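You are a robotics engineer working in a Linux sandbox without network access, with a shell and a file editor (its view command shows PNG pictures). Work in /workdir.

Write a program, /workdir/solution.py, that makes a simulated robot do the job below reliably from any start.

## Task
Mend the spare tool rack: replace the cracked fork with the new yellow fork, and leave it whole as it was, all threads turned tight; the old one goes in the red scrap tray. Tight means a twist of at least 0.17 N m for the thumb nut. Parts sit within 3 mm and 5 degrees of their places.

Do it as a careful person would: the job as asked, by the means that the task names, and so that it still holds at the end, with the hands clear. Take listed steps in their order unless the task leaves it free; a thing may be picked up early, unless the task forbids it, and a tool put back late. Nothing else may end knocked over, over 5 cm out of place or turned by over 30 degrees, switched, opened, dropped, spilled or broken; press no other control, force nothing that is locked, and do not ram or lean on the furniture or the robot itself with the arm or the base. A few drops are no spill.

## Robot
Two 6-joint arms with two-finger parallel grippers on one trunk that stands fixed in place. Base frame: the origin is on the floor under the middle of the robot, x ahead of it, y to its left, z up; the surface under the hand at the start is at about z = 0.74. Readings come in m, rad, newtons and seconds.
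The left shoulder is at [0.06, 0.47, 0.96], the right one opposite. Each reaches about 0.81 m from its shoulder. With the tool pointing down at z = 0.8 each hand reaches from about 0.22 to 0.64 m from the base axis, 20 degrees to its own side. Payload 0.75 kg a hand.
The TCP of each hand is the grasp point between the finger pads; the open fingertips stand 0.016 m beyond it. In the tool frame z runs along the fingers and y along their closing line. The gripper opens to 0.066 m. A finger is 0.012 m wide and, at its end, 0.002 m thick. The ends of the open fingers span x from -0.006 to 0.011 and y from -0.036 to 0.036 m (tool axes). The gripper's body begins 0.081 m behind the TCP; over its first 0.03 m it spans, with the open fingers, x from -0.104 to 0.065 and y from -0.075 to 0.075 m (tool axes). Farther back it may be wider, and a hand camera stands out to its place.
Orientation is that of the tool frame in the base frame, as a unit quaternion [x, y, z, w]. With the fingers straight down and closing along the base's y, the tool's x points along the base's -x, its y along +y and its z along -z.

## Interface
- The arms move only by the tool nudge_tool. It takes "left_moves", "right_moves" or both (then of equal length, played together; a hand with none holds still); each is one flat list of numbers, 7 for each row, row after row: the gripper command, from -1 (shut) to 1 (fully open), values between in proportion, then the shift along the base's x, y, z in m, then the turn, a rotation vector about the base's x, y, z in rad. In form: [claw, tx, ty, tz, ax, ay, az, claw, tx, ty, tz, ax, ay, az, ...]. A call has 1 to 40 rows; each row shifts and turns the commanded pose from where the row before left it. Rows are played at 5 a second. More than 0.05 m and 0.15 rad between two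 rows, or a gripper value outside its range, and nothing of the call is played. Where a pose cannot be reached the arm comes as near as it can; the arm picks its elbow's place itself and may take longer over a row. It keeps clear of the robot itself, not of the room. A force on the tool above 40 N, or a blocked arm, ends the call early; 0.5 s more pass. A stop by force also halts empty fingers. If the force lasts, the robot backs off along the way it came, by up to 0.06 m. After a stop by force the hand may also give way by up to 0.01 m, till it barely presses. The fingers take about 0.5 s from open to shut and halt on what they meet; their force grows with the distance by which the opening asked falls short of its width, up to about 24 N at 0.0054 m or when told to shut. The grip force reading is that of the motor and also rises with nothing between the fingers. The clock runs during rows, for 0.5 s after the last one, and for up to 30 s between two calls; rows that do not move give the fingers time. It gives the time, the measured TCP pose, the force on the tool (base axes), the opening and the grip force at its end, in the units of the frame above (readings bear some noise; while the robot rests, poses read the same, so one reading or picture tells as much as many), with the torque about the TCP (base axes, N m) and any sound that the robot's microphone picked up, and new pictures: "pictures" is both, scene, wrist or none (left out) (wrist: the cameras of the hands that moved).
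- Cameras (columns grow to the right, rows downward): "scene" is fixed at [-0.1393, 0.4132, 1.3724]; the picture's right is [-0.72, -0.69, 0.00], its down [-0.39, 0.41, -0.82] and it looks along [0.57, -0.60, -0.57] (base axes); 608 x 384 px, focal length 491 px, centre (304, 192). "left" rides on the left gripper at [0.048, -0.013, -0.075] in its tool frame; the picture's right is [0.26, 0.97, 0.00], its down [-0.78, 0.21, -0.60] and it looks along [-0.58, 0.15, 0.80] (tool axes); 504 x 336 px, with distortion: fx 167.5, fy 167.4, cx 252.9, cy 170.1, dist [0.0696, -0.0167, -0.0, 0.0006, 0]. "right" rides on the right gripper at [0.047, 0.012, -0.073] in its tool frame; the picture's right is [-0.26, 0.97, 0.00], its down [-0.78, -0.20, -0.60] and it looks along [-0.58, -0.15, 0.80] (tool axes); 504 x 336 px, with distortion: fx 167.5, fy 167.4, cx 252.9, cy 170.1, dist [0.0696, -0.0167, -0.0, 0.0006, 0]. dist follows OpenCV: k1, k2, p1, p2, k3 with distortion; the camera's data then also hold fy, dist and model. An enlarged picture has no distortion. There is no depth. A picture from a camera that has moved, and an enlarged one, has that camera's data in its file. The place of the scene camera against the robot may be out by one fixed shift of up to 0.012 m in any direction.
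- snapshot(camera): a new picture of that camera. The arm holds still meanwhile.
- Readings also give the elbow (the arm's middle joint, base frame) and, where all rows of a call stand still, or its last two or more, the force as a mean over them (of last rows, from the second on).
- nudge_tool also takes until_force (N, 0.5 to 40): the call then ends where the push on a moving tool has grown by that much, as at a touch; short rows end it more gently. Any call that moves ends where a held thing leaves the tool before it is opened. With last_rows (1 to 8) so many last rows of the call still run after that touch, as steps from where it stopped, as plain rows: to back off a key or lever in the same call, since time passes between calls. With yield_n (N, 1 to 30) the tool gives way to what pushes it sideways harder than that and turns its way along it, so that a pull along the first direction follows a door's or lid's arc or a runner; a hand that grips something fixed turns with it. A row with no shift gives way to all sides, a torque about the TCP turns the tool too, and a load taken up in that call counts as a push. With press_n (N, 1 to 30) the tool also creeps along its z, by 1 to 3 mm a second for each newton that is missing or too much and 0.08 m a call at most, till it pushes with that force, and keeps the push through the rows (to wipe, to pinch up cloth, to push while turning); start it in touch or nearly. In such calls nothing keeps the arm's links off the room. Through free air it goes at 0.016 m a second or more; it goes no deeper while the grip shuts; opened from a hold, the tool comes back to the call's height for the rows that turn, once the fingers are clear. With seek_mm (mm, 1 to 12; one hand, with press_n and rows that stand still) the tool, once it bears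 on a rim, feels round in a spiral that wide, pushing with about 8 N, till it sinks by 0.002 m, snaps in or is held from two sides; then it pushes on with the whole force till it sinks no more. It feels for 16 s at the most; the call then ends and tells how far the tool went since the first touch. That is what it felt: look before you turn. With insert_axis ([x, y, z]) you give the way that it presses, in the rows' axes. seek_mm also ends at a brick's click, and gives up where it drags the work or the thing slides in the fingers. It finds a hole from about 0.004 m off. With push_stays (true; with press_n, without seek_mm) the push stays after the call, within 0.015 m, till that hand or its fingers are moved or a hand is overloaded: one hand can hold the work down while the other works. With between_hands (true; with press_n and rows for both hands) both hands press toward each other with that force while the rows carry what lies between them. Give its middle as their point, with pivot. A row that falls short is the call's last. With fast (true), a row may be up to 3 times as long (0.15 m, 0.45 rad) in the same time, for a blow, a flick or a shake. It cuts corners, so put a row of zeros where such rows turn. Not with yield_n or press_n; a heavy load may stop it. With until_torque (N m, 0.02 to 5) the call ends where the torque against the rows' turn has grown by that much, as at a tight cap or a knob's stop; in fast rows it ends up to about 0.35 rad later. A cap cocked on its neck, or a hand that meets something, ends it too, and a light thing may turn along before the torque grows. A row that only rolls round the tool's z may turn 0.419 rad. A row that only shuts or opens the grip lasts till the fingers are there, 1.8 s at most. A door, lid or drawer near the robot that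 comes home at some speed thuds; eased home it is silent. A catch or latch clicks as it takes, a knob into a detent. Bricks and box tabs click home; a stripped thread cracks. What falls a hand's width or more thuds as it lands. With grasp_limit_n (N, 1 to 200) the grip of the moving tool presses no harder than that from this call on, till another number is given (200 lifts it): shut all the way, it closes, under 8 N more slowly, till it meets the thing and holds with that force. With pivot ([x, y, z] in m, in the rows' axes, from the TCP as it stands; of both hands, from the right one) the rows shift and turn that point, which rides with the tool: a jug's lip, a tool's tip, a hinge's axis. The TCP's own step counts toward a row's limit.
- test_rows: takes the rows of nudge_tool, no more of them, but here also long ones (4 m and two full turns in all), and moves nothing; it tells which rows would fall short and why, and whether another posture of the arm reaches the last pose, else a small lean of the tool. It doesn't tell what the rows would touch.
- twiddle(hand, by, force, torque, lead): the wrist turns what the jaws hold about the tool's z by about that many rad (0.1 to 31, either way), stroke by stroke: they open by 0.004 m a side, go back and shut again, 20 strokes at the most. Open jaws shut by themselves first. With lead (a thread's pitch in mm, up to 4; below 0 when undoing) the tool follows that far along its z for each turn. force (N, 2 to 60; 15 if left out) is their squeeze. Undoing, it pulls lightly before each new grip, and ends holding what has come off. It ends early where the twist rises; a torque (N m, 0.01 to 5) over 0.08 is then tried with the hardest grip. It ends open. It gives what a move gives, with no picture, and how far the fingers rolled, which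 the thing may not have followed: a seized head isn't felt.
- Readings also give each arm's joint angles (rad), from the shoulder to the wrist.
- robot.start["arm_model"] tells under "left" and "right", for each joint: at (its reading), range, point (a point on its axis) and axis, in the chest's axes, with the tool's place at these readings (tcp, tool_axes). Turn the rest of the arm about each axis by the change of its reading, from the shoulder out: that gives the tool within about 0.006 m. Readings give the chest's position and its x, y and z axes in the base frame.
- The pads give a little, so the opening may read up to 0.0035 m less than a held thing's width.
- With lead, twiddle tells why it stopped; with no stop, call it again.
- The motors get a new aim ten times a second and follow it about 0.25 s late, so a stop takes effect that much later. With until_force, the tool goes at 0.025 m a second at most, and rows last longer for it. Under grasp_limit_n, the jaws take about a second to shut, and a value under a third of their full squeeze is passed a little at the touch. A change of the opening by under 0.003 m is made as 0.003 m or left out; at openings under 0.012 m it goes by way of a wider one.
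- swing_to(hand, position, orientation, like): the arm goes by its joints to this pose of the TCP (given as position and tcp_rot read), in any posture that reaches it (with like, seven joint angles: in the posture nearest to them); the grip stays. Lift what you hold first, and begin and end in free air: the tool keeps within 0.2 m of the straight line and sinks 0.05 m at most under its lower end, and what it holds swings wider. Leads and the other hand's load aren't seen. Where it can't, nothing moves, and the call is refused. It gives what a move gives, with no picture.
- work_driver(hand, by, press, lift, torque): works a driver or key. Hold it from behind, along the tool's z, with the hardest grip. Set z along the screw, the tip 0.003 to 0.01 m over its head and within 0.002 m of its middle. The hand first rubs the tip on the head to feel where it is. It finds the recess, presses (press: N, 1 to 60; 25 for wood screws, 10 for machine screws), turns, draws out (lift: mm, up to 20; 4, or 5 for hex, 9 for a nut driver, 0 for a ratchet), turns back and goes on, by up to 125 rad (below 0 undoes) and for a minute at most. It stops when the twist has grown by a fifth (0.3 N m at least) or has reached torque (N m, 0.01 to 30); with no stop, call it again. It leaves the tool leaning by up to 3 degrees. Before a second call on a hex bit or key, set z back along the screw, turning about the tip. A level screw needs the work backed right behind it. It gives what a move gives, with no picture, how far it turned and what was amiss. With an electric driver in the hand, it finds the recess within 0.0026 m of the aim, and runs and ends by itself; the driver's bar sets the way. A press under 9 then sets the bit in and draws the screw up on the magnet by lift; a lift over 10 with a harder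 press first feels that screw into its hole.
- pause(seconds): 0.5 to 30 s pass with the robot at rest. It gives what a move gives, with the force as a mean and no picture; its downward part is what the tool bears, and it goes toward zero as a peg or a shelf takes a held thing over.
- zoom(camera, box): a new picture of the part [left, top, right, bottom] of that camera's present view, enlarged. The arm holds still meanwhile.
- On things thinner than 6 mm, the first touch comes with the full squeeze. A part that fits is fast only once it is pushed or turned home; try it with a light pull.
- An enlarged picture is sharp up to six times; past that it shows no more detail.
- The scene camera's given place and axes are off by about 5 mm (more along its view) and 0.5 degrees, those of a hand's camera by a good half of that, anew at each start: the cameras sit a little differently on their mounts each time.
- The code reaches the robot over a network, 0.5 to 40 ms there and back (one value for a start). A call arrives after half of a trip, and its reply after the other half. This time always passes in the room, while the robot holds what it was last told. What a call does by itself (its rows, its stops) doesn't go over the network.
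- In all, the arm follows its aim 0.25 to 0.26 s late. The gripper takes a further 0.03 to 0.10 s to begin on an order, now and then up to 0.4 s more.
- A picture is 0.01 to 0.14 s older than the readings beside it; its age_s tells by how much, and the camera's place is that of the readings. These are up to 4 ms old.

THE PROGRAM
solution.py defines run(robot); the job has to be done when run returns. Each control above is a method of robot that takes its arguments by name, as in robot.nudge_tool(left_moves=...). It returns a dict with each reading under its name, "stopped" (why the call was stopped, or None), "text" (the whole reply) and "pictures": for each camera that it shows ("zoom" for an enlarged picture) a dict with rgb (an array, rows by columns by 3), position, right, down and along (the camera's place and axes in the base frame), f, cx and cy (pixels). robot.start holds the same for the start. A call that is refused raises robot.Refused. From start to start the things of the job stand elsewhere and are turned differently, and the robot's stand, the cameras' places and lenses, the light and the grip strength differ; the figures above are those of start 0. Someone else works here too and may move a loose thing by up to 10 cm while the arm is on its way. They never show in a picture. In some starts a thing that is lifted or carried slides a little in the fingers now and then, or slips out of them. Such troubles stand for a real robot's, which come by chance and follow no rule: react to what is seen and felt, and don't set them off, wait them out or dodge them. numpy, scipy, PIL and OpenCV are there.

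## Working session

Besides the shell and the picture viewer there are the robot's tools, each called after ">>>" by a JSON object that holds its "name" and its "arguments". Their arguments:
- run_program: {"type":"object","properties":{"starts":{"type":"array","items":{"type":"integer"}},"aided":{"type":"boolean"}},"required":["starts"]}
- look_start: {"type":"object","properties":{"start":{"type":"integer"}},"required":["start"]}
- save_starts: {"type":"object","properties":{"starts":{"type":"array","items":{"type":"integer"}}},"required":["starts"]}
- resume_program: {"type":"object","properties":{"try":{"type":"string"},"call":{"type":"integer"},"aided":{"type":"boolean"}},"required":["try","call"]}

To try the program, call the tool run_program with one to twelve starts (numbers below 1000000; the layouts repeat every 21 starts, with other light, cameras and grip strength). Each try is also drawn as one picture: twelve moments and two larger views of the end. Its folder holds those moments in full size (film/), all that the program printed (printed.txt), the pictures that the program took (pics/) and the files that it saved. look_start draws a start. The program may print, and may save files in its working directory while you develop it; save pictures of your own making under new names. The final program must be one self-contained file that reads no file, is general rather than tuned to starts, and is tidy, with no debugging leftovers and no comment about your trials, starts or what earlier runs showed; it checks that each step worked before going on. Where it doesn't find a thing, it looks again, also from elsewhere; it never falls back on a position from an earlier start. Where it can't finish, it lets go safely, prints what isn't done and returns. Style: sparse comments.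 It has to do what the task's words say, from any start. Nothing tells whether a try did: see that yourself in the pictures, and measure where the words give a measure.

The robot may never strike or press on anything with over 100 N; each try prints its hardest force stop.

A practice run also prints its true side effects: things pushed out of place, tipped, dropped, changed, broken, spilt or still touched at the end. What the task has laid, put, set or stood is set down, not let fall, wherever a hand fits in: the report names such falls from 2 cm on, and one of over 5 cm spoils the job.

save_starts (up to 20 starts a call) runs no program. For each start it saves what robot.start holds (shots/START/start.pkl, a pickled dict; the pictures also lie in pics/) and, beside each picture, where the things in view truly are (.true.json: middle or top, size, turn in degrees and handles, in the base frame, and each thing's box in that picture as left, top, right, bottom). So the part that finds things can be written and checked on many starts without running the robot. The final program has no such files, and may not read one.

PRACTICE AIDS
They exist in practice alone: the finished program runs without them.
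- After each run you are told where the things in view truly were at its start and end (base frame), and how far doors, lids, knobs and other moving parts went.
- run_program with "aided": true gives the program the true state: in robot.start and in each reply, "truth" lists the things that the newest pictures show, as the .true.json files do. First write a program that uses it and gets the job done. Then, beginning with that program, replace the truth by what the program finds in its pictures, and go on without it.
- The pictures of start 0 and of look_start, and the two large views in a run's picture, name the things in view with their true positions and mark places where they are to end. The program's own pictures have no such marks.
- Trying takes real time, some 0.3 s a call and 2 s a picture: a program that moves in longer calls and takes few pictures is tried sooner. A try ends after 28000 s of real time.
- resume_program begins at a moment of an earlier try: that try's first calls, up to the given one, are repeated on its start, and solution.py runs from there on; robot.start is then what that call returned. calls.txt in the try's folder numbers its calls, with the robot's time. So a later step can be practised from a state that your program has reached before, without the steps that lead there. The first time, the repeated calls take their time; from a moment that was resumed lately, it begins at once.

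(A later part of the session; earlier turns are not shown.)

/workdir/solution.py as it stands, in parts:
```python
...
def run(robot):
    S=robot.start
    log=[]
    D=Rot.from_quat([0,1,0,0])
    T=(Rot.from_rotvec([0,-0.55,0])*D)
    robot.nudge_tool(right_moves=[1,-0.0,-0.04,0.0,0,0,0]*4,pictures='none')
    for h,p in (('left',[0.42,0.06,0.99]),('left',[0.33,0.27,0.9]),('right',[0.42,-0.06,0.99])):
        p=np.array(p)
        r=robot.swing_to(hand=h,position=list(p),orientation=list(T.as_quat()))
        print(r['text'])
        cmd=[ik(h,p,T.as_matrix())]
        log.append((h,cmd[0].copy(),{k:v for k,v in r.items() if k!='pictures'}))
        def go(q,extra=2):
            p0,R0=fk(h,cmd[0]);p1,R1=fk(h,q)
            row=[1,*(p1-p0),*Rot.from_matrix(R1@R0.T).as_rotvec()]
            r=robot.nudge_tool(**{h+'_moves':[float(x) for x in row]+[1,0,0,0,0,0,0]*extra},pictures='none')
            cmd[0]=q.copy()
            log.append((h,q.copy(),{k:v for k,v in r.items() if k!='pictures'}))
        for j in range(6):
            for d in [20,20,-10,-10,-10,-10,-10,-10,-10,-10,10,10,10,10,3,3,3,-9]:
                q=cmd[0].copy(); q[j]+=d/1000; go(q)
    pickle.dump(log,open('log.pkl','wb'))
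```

View /workdir/pics/a.png

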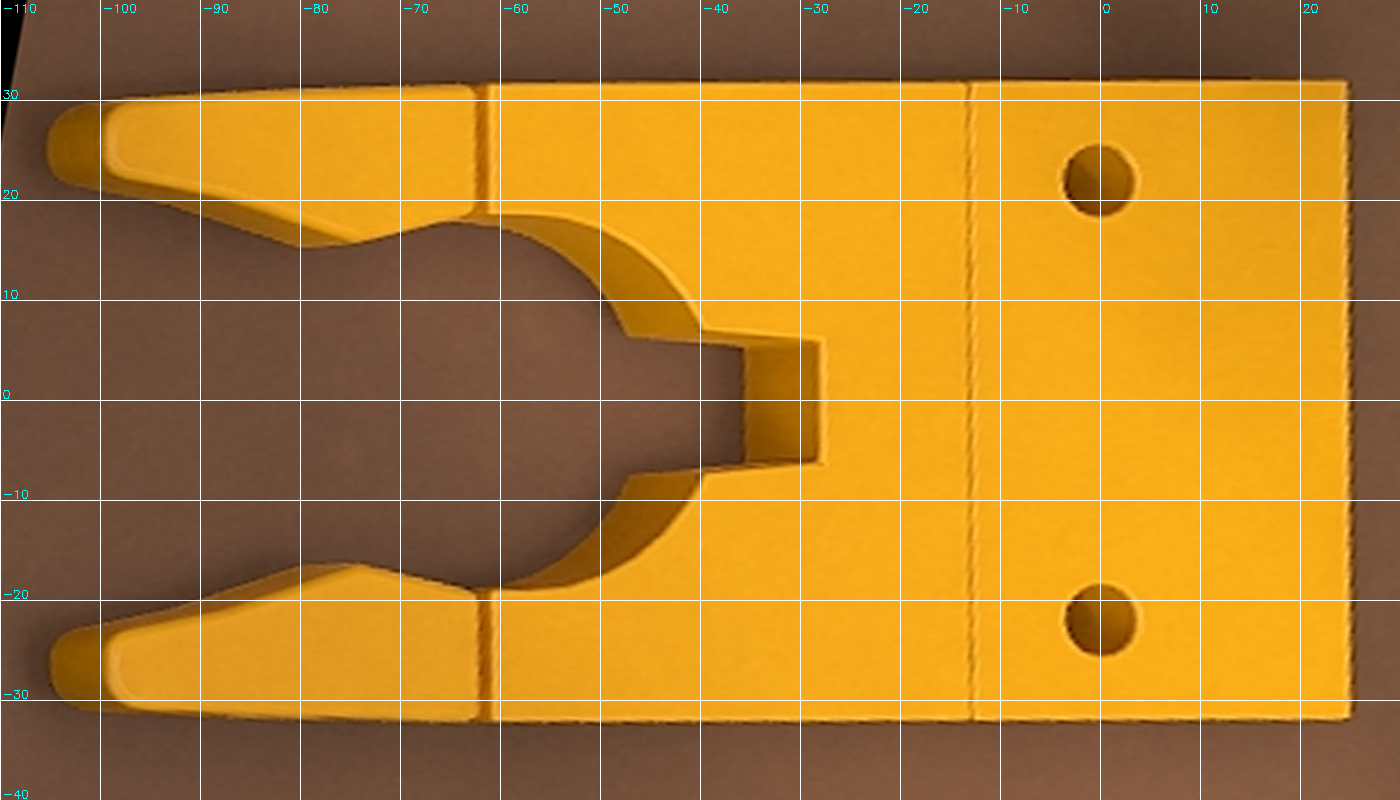

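```bash
cd /workdir; cat > src/vis.py <<'E'
import numpy as np, cv2
from scipy.ndimage import map_coordinates
from scipy.spatial import ConvexHull
from scipy.spatial.transform import Rotation as Rot

MM = 0.001
UNKNOWN, YELLOW, ORANGE, BRASS, DARK, WHITE, STEEL, TABLE, FINGER, RED = range(10)
# Look of each material: yellowness, log brightness, and how far that brightness can be trusted.
LOOKS = np.array([[.2, 0, 0], [1.05, .5, .7], [.95, .2, .6], [1., -.1, .5], [.05, -.9, 1], [0, .5, .8],
                  [.2, -.1, .4], [.35, 0, .8], [.05, -1.4, 1], [.6, -.1, .5]])


def pose(R=None, p=(0, 0, 0)):
    T = np.eye(4)
    T[:3, 3] = p
    if R is not None:
        T[:3, :3] = R
    return T


def shift(x=0., y=0., z=0.):
    return pose(None, (x, y, z))


def turn(x=0., y=0., z=0.):
    return pose(Rot.from_rotvec([x, y, z]).as_matrix())


def twist(v):
    return pose(Rot.from_rotvec(v[3:]).as_matrix(), v[:3])


def untwist(T):
    return np.r_[T[:3, 3], Rot.from_matrix(T[:3, :3]).as_rotvec()]


def inv(T):
    return pose(T[:3, :3].T, -T[:3, :3].T @ T[:3, 3])


def apply(T, P):
    return np.asarray(P) @ T[:3, :3].T + T[:3, 3]


class Mesh:
    """Closed surface of flat faces, wound anticlockwise as seen from outside; given in mm."""

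    def __init__(self, verts, faces, look, trust=1.):
        self.verts, self.faces, self.look, self.trust = np.array(verts, float) * MM, faces, look, trust
        self.centres = np.array([self.verts[f].mean(0) for f in faces])
        n = np.array([np.cross(self.verts[f], self.verts[np.roll(f, -1)]).sum(0) for f in faces])
        self.normals = n / np.linalg.norm(n, axis=1)[:, None]
        owner = {(a, b): k for k, f in enumerate(faces) for a, b in zip(f, np.roll(f, -1))}
        self.edges = np.array([(a, b, k, owner[b, a]) for (a, b), k in owner.items() if (b, a) in owner])


def loft(rings, look, trust=1.):
    n, m = len(rings[0]), len(rings)
    faces = [list(range(n))[::-1], list(range(n * (m - 1), n * m))]
    faces += [[j * n + i, j * n + (i + 1) % n, (j + 1) * n + (i + 1) % n, (j + 1) * n + i]
              for j in range(m - 1) for i in range(n)]
    return Mesh(np.concatenate(rings), faces, look, trust)


def prism(outline, z0, z1, look, trust=1.):
    return loft([[(x, y, z) for x, y in outline] for z in (z0, z1)], look, trust)


def box(x0, x1, y0, y1, z0, z1, look, trust=1.):
    return prism([(x0, y0), (x1, y0), (x1, y1), (x0, y1)], z0, z1, look, trust)


def lathe(profile, look, trust=1., n=20, at=(0, 0)):
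    a = np.arange(n) * 2 * np.pi / n
    return loft([np.c_[at[0] + r * np.cos(a), at[1] + r * np.sin(a), np.full(n, z)] for r, z in profile], look, trust)


def hull(points, look, trust=1.):
    P = np.array(points, float)
    H = ConvexHull(P)
    faces = [list(f if np.cross(P[f[1]] - P[f[0]], P[f[2]] - P[f[0]]) @ e[:3] > 0 else f[::-1])
             for f, e in zip(H.simplices, H.equations)]
    return Mesh(P, faces, look, trust)


class View:
    """An undistorted picture with the camera's reported pose."""

    def __init__(self, pic):
        self.rgb, self.f = np.asarray(pic['rgb']), pic['f']
        self.c = np.array([pic['cx'], pic['cy']]) - .5
        if pic.get('dist') is not None:
            K = np.array([[self.f, 0, self.c[0]], [0, pic.get('fy', self.f), self.c[1]], [0, 0, 1]])
            new = np.array([[self.f, 0, self.c[0]], [0, self.f, self.c[1]], [0, 0, 1]])
            self.rgb = cv2.undistort(self.rgb, K, np.array(pic['dist'], float), None, new)
        axes = np.array([pic['right'], pic['down'], pic['along']], float).T
        self.T = pose(Rot.from_matrix(axes).as_matrix(), pic['position'])
        self.h, self.w = self.rgb.shape[:2]
        im = cv2.GaussianBlur(self.rgb.astype(np.float32), (0, 0), .8)
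        light = im.mean(2) + 14
        self.yellow = ((im[..., 0] + im[..., 1]) / 2 - im[..., 2]) / light
        self.bright = np.log(light)

    def project(self, P):
        return self.f * P[..., :2] / np.maximum(P[..., 2:], 1e-3) + self.c

    def inside(self, uv, margin=2):
        return (uv > margin).all(-1) & (uv < (self.w - 1 - margin, self.h - 1 - margin)).all(-1)


def render(view, items):
    """Index and inverse depth of the nearest of the (mesh, pose in the camera) items at each pixel."""
    index = np.full((view.h, view.w), -1, np.int16)
    near = np.zeros((view.h, view.w), np.float32)
    xs, ys = (np.arange(view.w) - view.c[0]) / view.f, (np.arange(view.h) - view.c[1]) / view.f
    for k, (mesh, T) in enumerate(items):
        P = apply(T, mesh.verts)
        uv = view.project(P)
        if P[:, 2].max() < .01 or (uv.max(0) < 0).any() or (uv.min(0) > (view.w, view.h)).any():
            continue
        N = mesh.normals @ T[:3, :3].T
        d = (N * apply(T, mesh.centres)).sum(1)
        for j in np.flatnonzero(d < -1e-6):
            Q = P[mesh.faces[j]]
            if Q[:, 2].min() < .008:
                Q = clip_near(Q, .008)
                if len(Q) < 3:
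                    continue
            q = view.project(Q)
            x0, y0 = np.maximum(np.floor(q.min(0)).astype(int), 0)
            x1, y1 = np.minimum(np.ceil(q.max(0)).astype(int) + 1, (view.w, view.h))
            if x1 <= x0 or y1 <= y0:
                continue
            mask = np.zeros((y1 - y0, x1 - x0), np.uint8)
            cv2.fillPoly(mask, [np.round((q - (x0, y0)) * 16).astype(np.int32)], 1, shift=4)
            w = (N[j, 0] * xs[None, x0:x1] + N[j, 1] * ys[y0:y1, None] + N[j, 2]) / d[j]
            w = np.clip(w, 1 / Q[:, 2].max(), 1 / Q[:, 2].min())
            win = (mask > 0) & (w > near[y0:y1, x0:x1])
            near[y0:y1, x0:x1][win] = w[win]
            index[y0:y1, x0:x1][win] = k
    return index, near


def clip_near(Q, z):
    out = []
    for a, b in zip(Q, np.roll(Q, -1, 0)):
        if a[2] >= z:
            out.append(a)
        if (a[2] >= z) != (b[2] >= z):
            out.append(a + (b - a) * (z - a[2]) / (b[2] - a[2]))
    return np.array(out)


def outline(view, items, count, spacing=4.):
    """Visible outline points of the first count items: place, tangent, expected contrast, trust, item."""
    index, near = render(view, items)
    looks = np.array([m.look for m, _ in items] + [UNKNOWN])
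    hidden = cv2.dilate((looks[index] == FINGER).astype(np.uint8), np.ones((9, 9), np.uint8)) > 0
    rows = []
    for k, (mesh, T) in enumerate(items[:count]):
        if mesh.trust <= 0 or not (index == k).any():
            continue
        P = apply(T, mesh.verts)
        front = ((mesh.normals @ T[:3, :3].T) * apply(T, mesh.centres)).sum(1) < 0
        e = mesh.edges[front[mesh.edges[:, 2]] & ~front[mesh.edges[:, 3]]]
        e = e[np.minimum(P[e[:, 0], 2], P[e[:, 1], 2]) > .008]
        A, B = P[e[:, 0]], P[e[:, 1]]
        length = np.minimum(np.linalg.norm(view.project(A) - view.project(B), axis=1), 2000)
        n = np.diff(np.r_[0, np.round(np.cumsum(length) / spacing)]).astype(int)
        if not n.sum():
            continue
        i = np.repeat(np.arange(len(e)), n)
        t = np.concatenate([(np.arange(m) + .5) / m for m in n if m])[:, None]
        X = 1 / ((1 - t) / A[i, 2:] + t / B[i, 2:]) * ((1 - t) * A[i] / A[i, 2:] + t * B[i] / B[i, 2:])
        D = (B - A)[i] / np.linalg.norm((B - A)[i], axis=1)[:, None]
        uv, normal = image_line(view, X, D)
        ok = view.inside(uv, 5)
        X, D, uv, normal = X[ok], D[ok], uv[ok], normal[ok]
        at = lambda image, s: image[tuple(np.round(uv + s * normal).astype(int).T[::-1])]
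        ok = (at(index, -1.5) == k) & (at(index, 2.2) != k) & (at(near, 2.2) < 1 / (X[:, 2] * (1 - 5 / view.f)))
        ok &= at(near, -1.5) < 1 / (X[:, 2] * (1 - 20 / view.f))
        if mesh.look != FINGER:
            ok &= ~at(hidden, 0)
        outer = LOOKS[looks[at(index, 2.2)]]
        contrast = LOOKS[mesh.look, :2] - outer[:, :2]
        contrast[:, 1] *= .7 * np.minimum(LOOKS[mesh.look, 2], outer[:, 2])
        if mesh.look in (FINGER, DARK):
            contrast[outer[:, 2] == 0] = (0, -.6)
        ok &= np.linalg.norm(contrast, axis=1) > .25
        rows.append(np.c_[X, D, contrast, np.full(len(X), mesh.trust), np.full(len(X), k)][ok])
    return np.concatenate(rows) if rows else np.zeros((0, 10))


def image_line(view, X, D):
    uv = view.project(X)
    t = view.project(X + 1e-4 * D) - uv
    t /= np.linalg.norm(t, axis=1)[:, None] + 1e-12
    return uv, np.c_[-t[:, 1], t[:, 0]]


def edge_scores(view, uv, normal, contrast, reach):
    s = np.arange(-reach - 1, reach + 2.)
    along = np.c_[normal[:, 1], -normal[:, 0]]
    pts = uv[:, None, None] + s[None, :, None, None] * normal[:, None, None] \
        + np.array([-1.5, 0, 1.5])[None, None, :, None] * along[:, None, None]
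    grid = [pts[..., 1], pts[..., 0]]
    unit = contrast / np.linalg.norm(contrast, axis=1)[:, None]
    line = sum(w * unit[:, i:i + 1] * map_coordinates(im, grid, order=1, mode='nearest').mean(2)
               for i, (w, im) in enumerate(((1, view.yellow), (.7, view.bright))))
    return s[1:-1], line[:, :-2] - line[:, 2:]


def find_edges(view, uv, normal, contrast, reach):
    s, score = edge_scores(view, uv, normal, contrast, reach)
    peak = (score[:, 1:-1] >= score[:, :-2]) & (score[:, 1:-1] >= score[:, 2:])
    j = 1 + np.argmax(peak * np.minimum(score[:, 1:-1], .35) * np.exp(-.5 * (s[1:-1] / (.8 * reach)) ** 2), 1)
    a, b, c = (score[np.arange(len(j)), j + o] for o in (-1, 0, 1))
    ok = (b >= a) & (b >= c) & (b > .06)
    return s[j] + np.clip(.5 * (a - c) / np.minimum(a - 2 * b + c, -1e-6), -.5, .5), ok * np.clip(b / .2, 0, 1)


def fit(views, parts, T, sigma, others=(), reaches=(12, 6, 3), pivot=None):
    """Refine the pose T of a rigid group of (mesh, pose) parts, seen in (view, camera pose) pairs.

    sigma is the prior's spread about the pivot, in the group's axes. Returns the pose, the share of the
    outline that lies on an edge, and the spread that is left."""
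    pivot = np.eye(4) if pivot is None else pivot
    prior, G = T @ pivot, T @ pivot
    W = np.diag(1 / np.array(sigma, float) ** 2)
    H, share = W, 0.
    for reach in reaches:
        seen = []
        for view, C in views:
            items = [(m, inv(C) @ G @ inv(pivot) @ L) for m, L in parts] + [(m, inv(C) @ L) for m, L in others]
            o = outline(view, items, len(parts))
            back = inv(G) @ C
            if len(o):
                seen.append((view, C, apply(back, o[:, :3]), o[:, 3:6] @ back[:3, :3].T, o[:, 6:8], o[:, 8]))
        if not seen:
            break
        for _ in range(2):
            found = []
            for view, C, X, D, contrast, trust in seen:
                A = inv(C) @ G
                uv, normal = image_line(view, apply(A, X), D @ A[:3, :3].T)
                s, w = find_edges(view, uv, normal, contrast, reach)
                found.append((uv + s[:, None] * normal, normal, w * trust))
            for width in (1., .6, .4, .4):
                H, g, hits, total = W.copy(), -W @ untwist(inv(prior) @ G), 0., 0.
                for (view, C, X, _, _, trust), (target, normal, w) in zip(seen, found):
                    A = inv(C) @ G
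                    P = apply(A, X)
                    r = ((target - view.project(P)) * normal).sum(1)
                    dP = view.f / P[:, 2:] * np.c_[normal, -(normal * P[:, :2]).sum(1) / P[:, 2]] @ A[:3, :3]
                    J = np.c_[dP, np.cross(X, dP)]
                    weight = w / (1 + (r / (width * reach * .5)) ** 2) ** 2 / 2.5 ** 2
                    H += J.T @ (J * weight[:, None])
                    g += J.T @ (weight * r)
                    hits, total = hits + (trust * (w > 0) * (abs(r) < 1.5)).sum(), total + trust.sum()
                G = G @ twist(np.linalg.solve(H, g))
                share = hits / total
    return G @ inv(pivot), share, np.sqrt(np.diag(np.linalg.inv(H)))
E
cat > src/model.py <<'E'
from vis import *

# Rack frame: origin between the studs of the middle fork on the rail's top, x to the back, z up.
PITCH, STUD_Y, SEAT_X, RAIL_HEIGHT = .1085, .022, -.057, .105
FORK_H, STRIP_H, NUT_H = .009, .008, .014


def fork_mesh(look):
    arc = [(-57 + 19 * np.cos(a), 19 * np.sin(a)) for a in np.linspace(np.pi / 2, .39, 6)]
    half = [(25, 32), (-62, 31.9), (-80, 31.4), (-98, 30.3), (-99.7, 28.5), (-99.7, 24), (-98, 22.3),
            (-74.5, 16.1), (-62, 18.9)] + arc + [(-28, 6.1)]
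    return prism(half + [(x, -y) for x, y in half[::-1]], 0, 9, look)


FORK, OLD_FORK = fork_mesh(YELLOW), fork_mesh(ORANGE)
STRIP = box(-9, 9, -31, 31, 0, 8, DARK, .7)
NUT = lathe([(7, 0), (7, 3), (10.8, 3.01), (10.8, 14)], BRASS, .7)
STUD = lathe([(2.8, 0), (2.8, 24), (1, 28)], STEEL, 0, 10)
RAIL = box(-18, 18, -150, 150, -99, 0, WHITE, .5)
BASE = box(-22, 22, -175, 175, -105, -99, DARK, .3)
HOLDER = [lathe([(15.8, 12), (8.9, 60)], STEEL, .3),
          lathe([(23, 9), (23, 12)], STEEL, .3),
          lathe([(18, -2), (18, 9)], STEEL, 0),
          lathe([(23, -5), (23, -2)], STEEL, 0),
          lathe([(12, -15), (12, -5)], STEEL, 0),
          lathe([(8, 60), (8, 66), (4.5, 66.01), (4.5, 75), (6, 76), (6, 80), (4, 83)], DARK, .5, 12),
          lathe([(17, -42), (17, -20)], DARK, .3),
          lathe([(5, -75), (5, -42)], BRASS, 0, 8)]
TABLE_TOP = box(-190, 60, -500, 380, -115, -105, TABLE, 0)


def station(y, fork=FORK, strip=True, nuts=(-1, 1), holder=True):
    parts = [(STUD, shift(0, y + s * STUD_Y)) for s in (-1, 1) if s not in nuts]
    parts += [(NUT, shift(0, y + s * STUD_Y, FORK_H + STRIP_H)) for s in nuts]
    parts += [(fork, shift(0, y))] if fork else []
    parts += [(STRIP, shift(0, y, FORK_H))] if strip else []
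    return parts + ([(m, shift(SEAT_X, y)) for m in HOLDER] if holder else [])


def rack_parts(**middle):
    return station(0, **middle) + station(PITCH) + station(-PITCH) + [(m, np.eye(4)) for m in (RAIL, BASE, TABLE_TOP)]
E
cat > src/dbg.py <<'E'
import json
from model import *
def load(f):
    f=f.replace('.png','')
    c=json.load(open(f+'.json')); c['rgb']=cv2.imread(f+'.png')[...,::-1].copy(); return View(c)
def overlay(view,C,items,scale=2,alltrust=True):
    its=[(m,inv(C)@L) for m,L in items]
    tr=[m.trust for m,_ in its]
    if alltrust:
        for m,_ in its: m.trust=1
    lk=LOOKS.copy()
    o=outline(view,its,len(its),2.5)
    index,_=render(view,its)
    for (m,_),t in zip(its,tr): m.trust=t
    im=cv2.resize(view.rgb[...,::-1],None,fx=scale,fy=scale,interpolation=cv2.INTER_CUBIC).copy()
    for (m,T) in its:
        pass
    e=np.argwhere((index[:-1,:-1]!=index[1:,:-1])|(index[:-1,:-1]!=index[:-1,1:]))[::3]
    for v,u in e: im[min(int((v+1)*scale),im.shape[0]-1),min(int((u+1)*scale),im.shape[1]-1)]=(255,0,255)
    for u,v in (view.project(o[:,:3])+.5)*scale: cv2.circle(im,(int(u),int(v)),1 if scale>1.5 else 0,(255,255,0),-1)
    return im
def grid(ims,cols,out='pics/a.png'):
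    h=max(i.shape[0] for i in ims);w=max(i.shape[1] for i in ims)
    W=np.zeros((h*((len(ims)+cols-1)//cols),w*min(cols,len(ims)),3),np.uint8)
    for k,i in enumerate(ims): W[k//cols*h:k//cols*h+i.shape[0],k%cols*w:k%cols*w+i.shape[1]]=i
    cv2.imwrite(out,W)
E
cat > /tmp/t.py <<'E'
import sys,time; sys.path.insert(0,'src')
from dbg import *
np.set_printoptions(precision=2,suppress=True,linewidth=200)
ims=[]
for run,names,show in (('004_start14',['007','002','003','004'],(1,2)),('004_start10',['007','002','003','004'],(0,1))):
    vs=[load(f'runs/{run}/pics/{n}_zoom') for n in names]
    T=shift(.465,.103,.845); parts=rack_parts(fork=OLD_FORK)
    t=time.time()
    T,sh,sd=fit([(vs[0],vs[0].T)],parts,T,[.01]*3+[.01]*3,reaches=(16,8,4))
    T,sh,sd=fit([(v,v.T) for v in vs],parts,T,[.01]*3+[.01]*3,reaches=(8,4,3))
    print(untwist(T)*1000,sh,sd*1000,time.time()-t)
    ims+=[overlay(vs[i],vs[i].T,[(m,T@L) for m,L in parts],1.5) for i in show]
grid(ims,2)
E
python3 /tmp/t.py
```

```text
[472.29 102.77 845.61   5.03   6.18   6.41] 0.5638067772170152 [0.89 0.67 0.32 1.15 1.42 1.37] 0.9727773666381836
[461.53  93.62 846.34 -10.06   1.85  -5.84] 0.7007034747388616 [0.33 0.56 0.47 1.17 1.82 1.22] 0.9251425266265869
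```

View /workdir/pics/a.png

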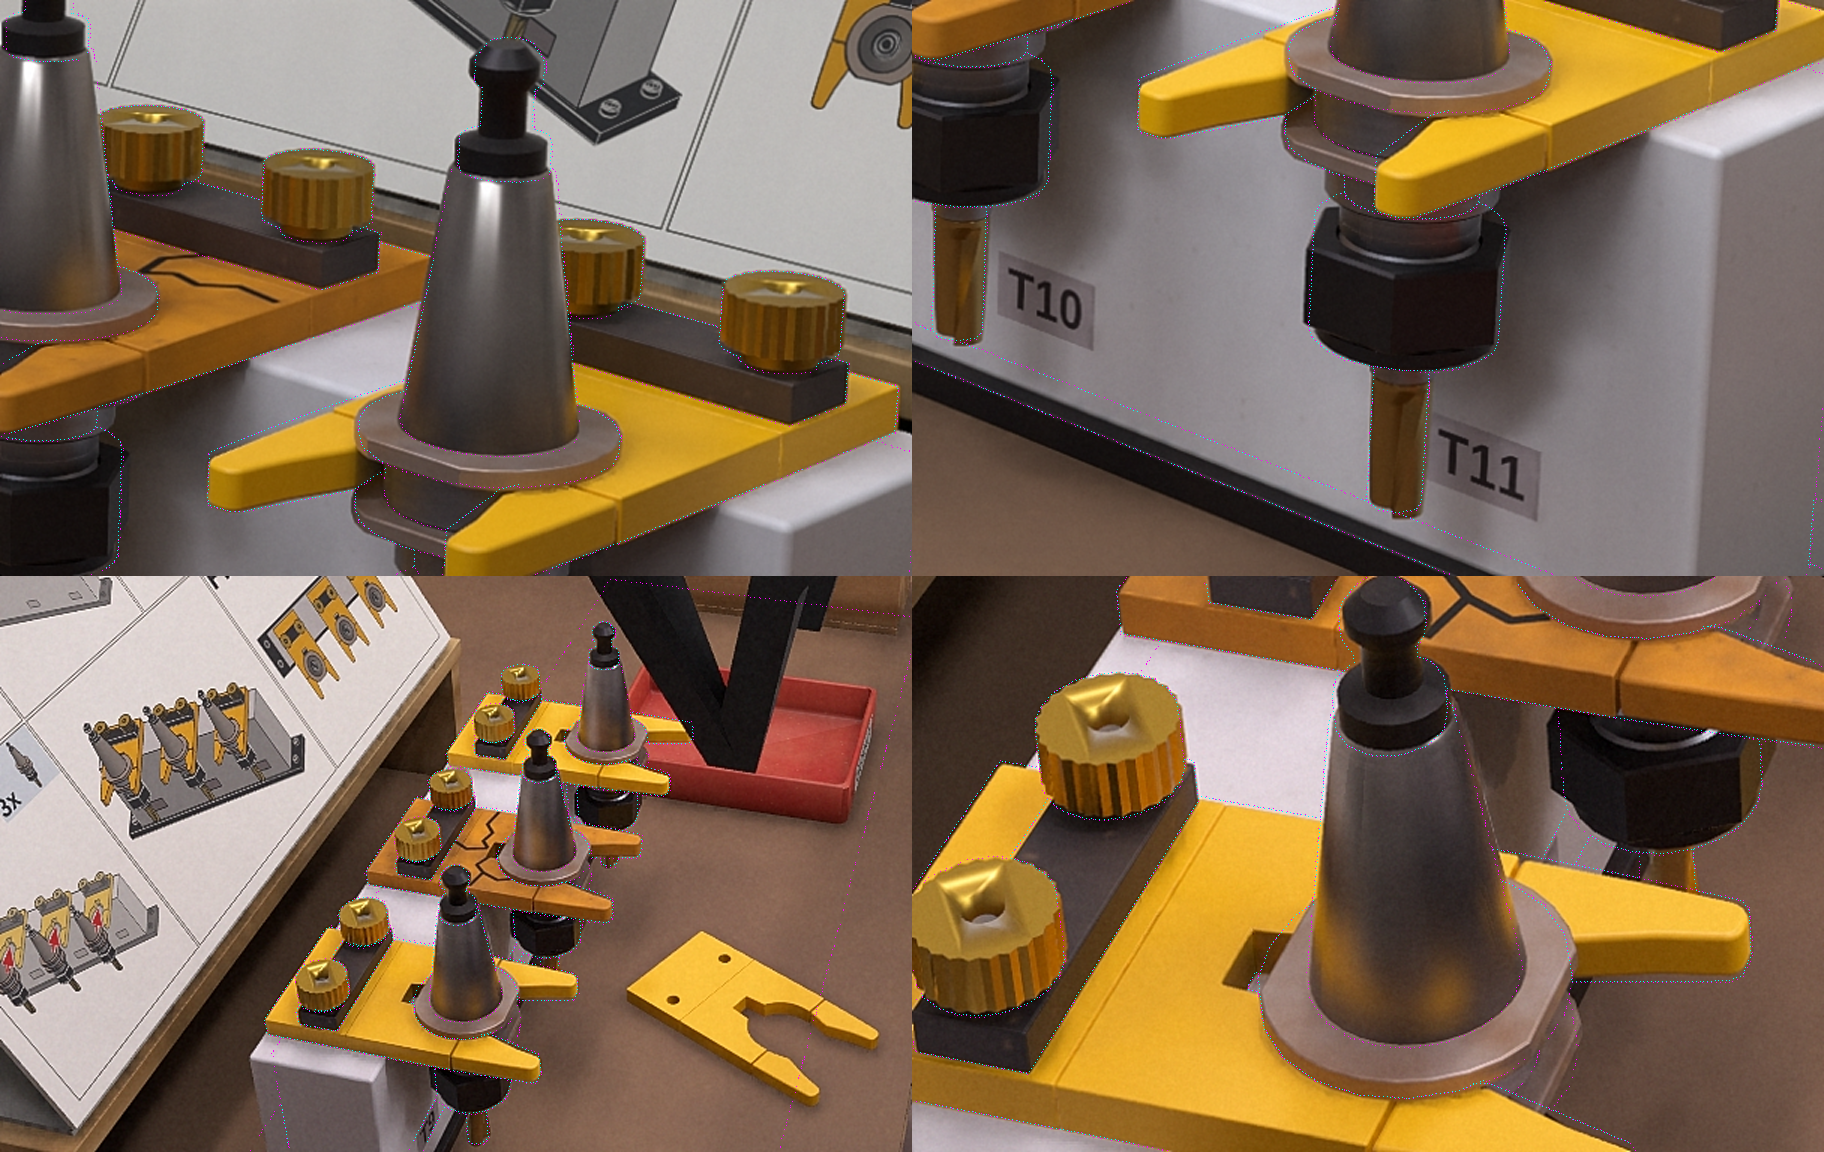

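```bash
cd /workdir; cat > /tmp/t.py <<'E'
import sys,time; sys.path.insert(0,'src')
from dbg import *
np.set_printoptions(precision=1,suppress=True,linewidth=200)
parts=rack_parts(fork=OLD_FORK)
def cam(f,T):
    v=load(f); T,sh,sd=fit([(v,v.T)],parts,T,[.01]*3+[.01]*3,reaches=(12,8,4)); v.C=inv(T)@v.T; return v
def ray(v,u,w): return v.C[:3,3],v.C[:3,:3]@np.r_[(np.array([u,w])-.5-v.c)/v.f,1]
def back(v,u,w,z,ax=2):
    p,d=ray(v,u,w); return 1000*(p+d*(z/1000-p[ax])/d[ax])
def tri(*obs):
    A=0;b=0
    for v,u,w in obs:
        p,d=ray(v,u,w); d/=np.linalg.norm(d); Q=np.eye(3)-np.outer(d,d); A=A+Q;b=b+Q@p
    return 1000*np.linalg.solve(A,b)
a=cam('runs/004_start10/pics/007_zoom',shift(.465,.103,.845))
print('rail',back(a,378/1.5,(1077-576)/1.5,0),back(a,252/1.5,(1057-576)/1.5,0))
b=cam('runs/004_start14/pics/007_zoom',shift(.465,.103,.845))
print('rail',back(b,1672-1216,1388-1152,0),back(b,1704-1216,1377-1152,0), 'base',back(b,1700-1216,1523-1152,-105),back(b,1725-1216,1503-1152,-105))
s0=cam('shots/0/pics/000_scene',shift(.465,.003,.845)); s7=cam('shots/7/pics/000_scene',shift(.515,.003,.845)); s11=cam('shots/11/pics/000_scene',shift(.465,.003,.845));s19=cam('shots/19/pics/000_scene',shift(.465,.053,.845));s14=cam('shots/14/pics/000_scene',shift(.465,.103,.845))
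s9=cam('shots/9/pics/000_scene',shift(.515,.003,.845))
print('board BL',tri((s0,255/3,722/3),(s7,752-608,1031-768),(s11,951-608,152)))
print('board BR',tri((s0,812/3,447/3),(s7,857-608,912-768),(s11,1030-608,247)))
print('board TR',tri((s0,643/3,37/3),(s7,795-608,796-768),(s11,1142-608,113)))
print('board TL',tri((s7,619-608,868-768),(s11,1013-608,37)))
print('stand foot',back(s0,290/3,863/3,-105),'stand top corner',back(s0,250/3,742/3,-10))
print('table',back(s9,7,1408-1152,-105),back(s9,182,1535-1152,-105),back(s9,450,1245-1152,-105))
print('base corners',back(s0,452/3,925/3,-105),back(s0,388/3,870/3,-105),back(s0,893/3,645/3,-105))
print('tray rim',[back(s0,u/3,v/3,-80) for u,v in((1024,514),(1197,596),(1097,675),(916,587))], 'foot',back(s0,1095/3,703/3,-105))
print('wood block',[back(s0,u/3,v/3,-105) for u,v in((1116,468),(1292,550))])
for z in (-60,-40,-20,-12,0): print('platform',z,back(s0,665/3,1150/3,z),back(s0,1535/3,435/3,z),back(s14,5,590-384,z),back(s14,1100-608,765-384,z))
E
python3 /tmp/t.py
```

```text
rail [-33.3 152.2   0. ] [ 24.1 155.1  -0. ]
rail [ -13.5 -150.     0. ] [  28.6 -152.9    0. ] base [ -15.8 -186.4 -105. ] [  30.9 -180.8 -105. ]
board BL [ 80.8 202.6 -14.4]
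board BR [  70.1 -208.8    2.4]
board TR [ 209.3 -215.3  259.4]
board TL [216.7 211.2 261.5]
stand foot [  76.6  217.1 -105. ] stand top corner [ 74.3 217.2 -10. ]
table [ 368.1  435.9 -105. ] [-150.5  406.1 -105. ] [-235.1 -593.3 -105. ]
base corners [ -34.2  177.7 -105. ] [  29.8  180.4 -105. ] [ -33.3 -177.5 -105. ]
tray rim [array([ -13.7, -342.3,  -80. ]), array([-172.6, -343. ,  -80. ]), array([-176.3, -223.1,  -80. ]), array([ -20.6, -214.3,  -80. ])] foot [-175.7 -224.5 -105. ]
wood block [array([   1.6, -482.2, -105. ]), array([-172.3, -475.5, -105. ])]
platform -60 [-259.9  200.9  -60. ] [-256.5 -693.4  -60. ] [-426.3  728.5  -60. ] [-215.6 -369.6  -60. ]
platform -40 [-271.9  208.1  -40. ] [-268.7 -655.6  -40. ] [-442.5  654.1  -40. ] [-243.7 -382.5  -40. ]
platform -20 [-284.   215.3  -20. ] [-280.9 -617.8  -20. ] [-458.7  579.7  -20. ] [-271.7 -395.4  -20. ]
platform -12 [-288.9  218.2  -12. ] [-285.8 -602.7  -12. ] [-465.2  549.9  -12. ] [-282.9 -400.5  -12. ]
platform 0 [-296.1  222.5    0. ] [-293.1 -580.     0. ] [-474.9  505.2    0. ] [-299.7 -408.3    0. ]
```

```bash
cd /workdir
sed -i 's/RAIL = box(-18, 18, -150, 150/RAIL = box(-25, 25, -152.5, 152.5/; s/BASE = box(-22, 22, -175, 175/BASE = box(-32, 32, -179, 179/' src/model.py
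cat > build.py <<'E'
import sys,re
local=('vis','model','kin','arm','eye','plan','job','find')
out=[];imports=[]
for f in sys.argv[1:]:
    s=open(f if '/' in f else f'src/{f}.py').read()
    keep=[]
    for l in s.split('\n'):
        m=re.match(r'from (\w+) import \*',l)
        if m and m.group(1) in local: continue
        if re.match(r'(import|from) ',l):
            if l not in imports: imports.append(l)
            continue
        keep.append(l)
    out.append('\n'.join(keep).strip('\n'))
imports.sort(key=lambda l:(l.startswith('from'),l))
open('solution.py','w').write('\n'.join(imports)+'\n\n'+'\n\n\n'.join(out)+'\n')
E
sed -i 's/^import numpy as np, cv2/import cv2\nimport numpy as np/' src/vis.py
cat > src/arm.py <<'E'
import numpy as np
from scipy.spatial.transform import Rotation as Rot
from vis import *

UPPER, FOREARM, HAND = np.array([.06, 0, .3]), .3, .1997
LIMITS = np.array([[-3.0, 3.0], [-1.75, 1.17], [.42, 3.05], [-2.9, 2.9], [-1.75, 2.12], [-3.0, 3.0]])
WRIST_TO_TOOL = turn(y=np.pi / 2)


class Trouble(Exception):
    pass


def between(A, B, t):
    v = Rot.from_matrix(B[:3, :3] @ A[:3, :3].T).as_rotvec()
    return pose(Rot.from_rotvec(t * v).as_matrix() @ A[:3, :3], A[:3, 3] + t * (B[:3, 3] - A[:3, 3]))


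def gap(A, B):
    d = untwist(inv(A) @ B)
    return np.linalg.norm(d[:3]), np.linalg.norm(d[3:])


class Chain:
    def __init__(self, hand):
        self.hand, self.sign = hand, -1 if hand == 'left' else 1
        self.shoulder = np.array([.06, -.47 * self.sign, .96])

    def frames(self, q):
        s = self.sign
        steps = [pose(None, self.shoulder) @ turn(z=s * q[0]), turn(y=q[1]), shift(*UPPER) @ turn(y=q[2] - np.pi / 2),
                 shift(FOREARM) @ turn(x=s * q[3]), turn(y=q[4]), turn(x=s * q[5]) @ shift(HAND) @ WRIST_TO_TOOL]
        out = [steps[0]]
        for step in steps[1:]:
            out.append(out[-1] @ step)
        return out

    def fk(self, q):
        return self.frames(q)[-1]

    def solve(self, T):
        v = T[:3, 3] - HAND * T[:3, 2] - self.shoulder
        upper, offset = np.linalg.norm(UPPER), np.arctan2(UPPER[0], UPPER[2])
        bend = np.arccos(np.clip((v @ v - upper ** 2 - FOREARM ** 2) / (2 * upper * FOREARM), -1, 1))
        rise = np.arctan2(v[2], np.hypot(*v[:2])) \
            + np.arctan2(FOREARM * np.sin(bend), upper + FOREARM * np.cos(bend))
        waist, lean, elbow = np.arctan2(v[1], v[0]), np.pi / 2 - rise - offset, bend + offset
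        A = (inv(turn(z=waist) @ turn(y=lean + elbow - np.pi / 2)) @ T @ inv(WRIST_TO_TOOL))[:3, :3]
        return np.array([self.sign * waist, lean, elbow, self.sign * np.arctan2(A[1, 0], -A[2, 0]),
                         np.arccos(np.clip(A[0, 0], -1, 1)), self.sign * np.arctan2(A[0, 1], A[0, 2])])

    def ik(self, T):
        q = self.solve(T)
        return q if (q > LIMITS[:, 0]).all() and (q < LIMITS[:, 1]).all() and q[4] > .2 else None


class Arm(Chain):
    """Moves one arm to poses as it reads them, making up for the lag that friction gives each joint."""

    def __init__(self, robot, hand):
        super().__init__(hand)
        self.robot, self.claw = robot, 1.
        self.lag = MM * np.array([[-2.5, 6, -2, 1, -5, -5], [2, 46, 8, 10, 7, 5]])
        self.note(robot.start)
        self.cmd = self.q.copy()
        self.log = []

    def note(self, reply):
        h = self.hand
        self.reply = reply
        self.read = pose(Rot.from_quat(reply[h + '_tcp_rot']).as_matrix(), reply[h + '_position'])
        self.q, self.width = self.solve(self.read), reply[h + '_width']
        self.force, self.torque = np.array(reply[h + '_ft_force']), np.array(reply[h + '_torque'])

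    def swing(self, T):
        self.note(self.robot.swing_to(hand=self.hand, position=T[:3, 3].tolist(),
                                      orientation=Rot.from_matrix(T[:3, :3]).as_quat().tolist()))
        self.cmd = self.solve(T)

    def play(self, commands, claws=None, **options):
        rows, last = [], self.fk(self.cmd)
        for k, q in enumerate(commands):
            T = self.fk(q)
            d, a = T[:3, 3] - last[:3, 3], Rot.from_matrix(T[:3, :3] @ last[:3, :3].T).as_rotvec()
            n = int(max(np.linalg.norm(d) / .048, np.linalg.norm(a) / .145)) + 1
            self.claw = self.claw if claws is None else claws[k]
            rows += [([self.claw, *(d / n), *(a / n)], q)] * n
            last = T
        for k in range(0, len(rows), 40):
            flat = [float(x) for row, _ in rows[k:k + 40] for x in row]
            self.note(self.robot.nudge_tool(**{self.hand + '_moves': flat}, pictures='none', **options))
            self.cmd = rows[k:k + 40][-1][1].copy()
            if self.reply['stopped']:
                self.cmd = self.q.copy()
                return False
        return True

    def commands(self, path):
        """Joint commands for a joint path, and the way each joint last went."""
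        out, q, lag, way = [], self.q, self.q - self.cmd, np.zeros(6)
        for aim in path:
            moving = abs(aim - q) > .0004
            way = np.where(moving, np.sign(aim - q), way)
            lag = np.where(moving, np.where(aim > q, self.lag[0], self.lag[1]), lag)
            q = np.where(moving, aim, q)
            out.append(q - lag)
        return out, way

    def follow(self, path, learn=True, **options):
        before = self.q
        commands, way = self.commands(path)
        done = self.play(commands + commands[-1:], **options)
        self.log.append((before, path[-1], self.cmd, way, self.q))
        if done and learn:
            for j in np.flatnonzero(way):
                k = int(way[j] < 0)
                self.lag[k, j] += .6 * np.clip(self.q[j] - self.cmd[j] - self.lag[k, j], -.015, .015)
        return done

    def line(self, T, speed=.02, start=None):
        start = self.read if start is None else start
        d, a = gap(start, T)
        n = int(max(d / speed, a / (5 * speed))) + 1
        path = [self.ik(between(start, T, (k + 1) / n)) for k in range(n)]
        if any(q is None for q in path):
            raise Trouble('a pose is out of reach')
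        return path

    def go(self, T, speed=.02, tol=None, **options):
        done = self.follow(self.line(T, speed), **options)
        for _ in range(4 if tol and done else 0):
            d, a = gap(self.read, T)
            if d < tol and a < 10 * tol:
                break
            done = self.follow(self.line(T), **options)
        return done

    def grip(self, width, **options):
        self.claw = float(np.clip(width / .033 - 1, -1, 1))
        self.play([self.cmd], **options)
        return self.width
E
cat > /tmp/main.py <<'E'
import pickle
def tool(p,az,tilt):
    return pose(None,p)@turn(z=np.radians(az))@turn(y=-np.radians(tilt))@turn(y=np.pi)
def run(robot):
    f=[t for t in robot.start['truth'] if t['name']=='cracked fork'][0]
    rack=pose(None,f['centre'])@turn(z=np.radians(f['yaw']-90))@shift(.018,0,-.004)
    arms={h:Arm(robot,h) for h in ('left','right')}
    data=[]
    home={h:tool((.3,-.3*a.sign,1.05),0,0) for h,a in arms.items()}
    for h,a in arms.items(): a.swing(home[h])
    for h,a in arms.items():
        def shot(tag,box=(90,60,414,276)):
            pic=robot.zoom(camera=h,box=list(box))['pictures']['zoom']
            data.append(dict(h=h,tag=tag,read=a.read,q=a.q,cmd=a.cmd,pic=pic,w=a.width))
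        for w in (.066,.04,.02,0):
            a.grip(w); shot('fingers',(0,0,504,336)); shot('fingers2',(170,90,340,203))
        a.grip(.066)
        for p,az,tilt in [((-.12,0,.13),0,30),((-.06,0,.13),0,30),((-.06,0,.13),30,35),((-.06,0,.13),-10,45),((-.03,0,.12),20,50),((-.06,0,.13),45,25),((-.06,.03,.13),0,30),((-.12,0,.13),0,30),((-.14,0,.05),10,55),((-.14,0,.04),30,55),((-.14,0,.05),10,55),((-.14,0,.05),0,20),((-.14,0,.13),0,30)]:
            T=rack@tool((p[0],-a.sign*p[1],p[2]),az*a.sign,tilt)
            if a.ik(T) is None: print('no reach',p,az,tilt); continue
            a.go(T); e1=1000*(a.read-T)[:3,3]; t0=a.reply['time_s']
            a.go(T,tol=.0007)
            print(h,p,az,tilt,e1.round(1),(1000*(a.read-T)[:3,3]).round(1),round(a.reply['time_s']-t0,1),a.reply['stopped'])
            shot('rack')
        print((a.lag*1000).round())
        a.go(home[h])
    pickle.dump((rack,data,{h:a.log for h,a in arms.items()}),open('log.pkl','wb'))
E
python3 build.py vis model arm /tmp/main.py; python3 -c "
import solution as s,numpy as np
c=s.Chain('left');q=np.array([0.876, 0.138, 1.339, 0.003, 1.676, 0.874]);print(c.fk(q).round(3),c.solve(c.fk(q)))
print(s.tool((0,0,0),30,30).round(2))"
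```

```text
[[-1.     0.002 -0.01   0.314]
 [ 0.002  1.     0.007  0.165]
 [ 0.01   0.007 -1.     1.077]
 [ 0.     0.     0.     1.   ]] [0.876 0.138 1.339 0.003 1.676 0.874]
[[-0.75 -0.5   0.43  0.  ]
 [-0.43  0.87  0.25  0.  ]
 [-0.5   0.   -0.87  0.  ]
 [ 0.    0.    0.    1.  ]]
```

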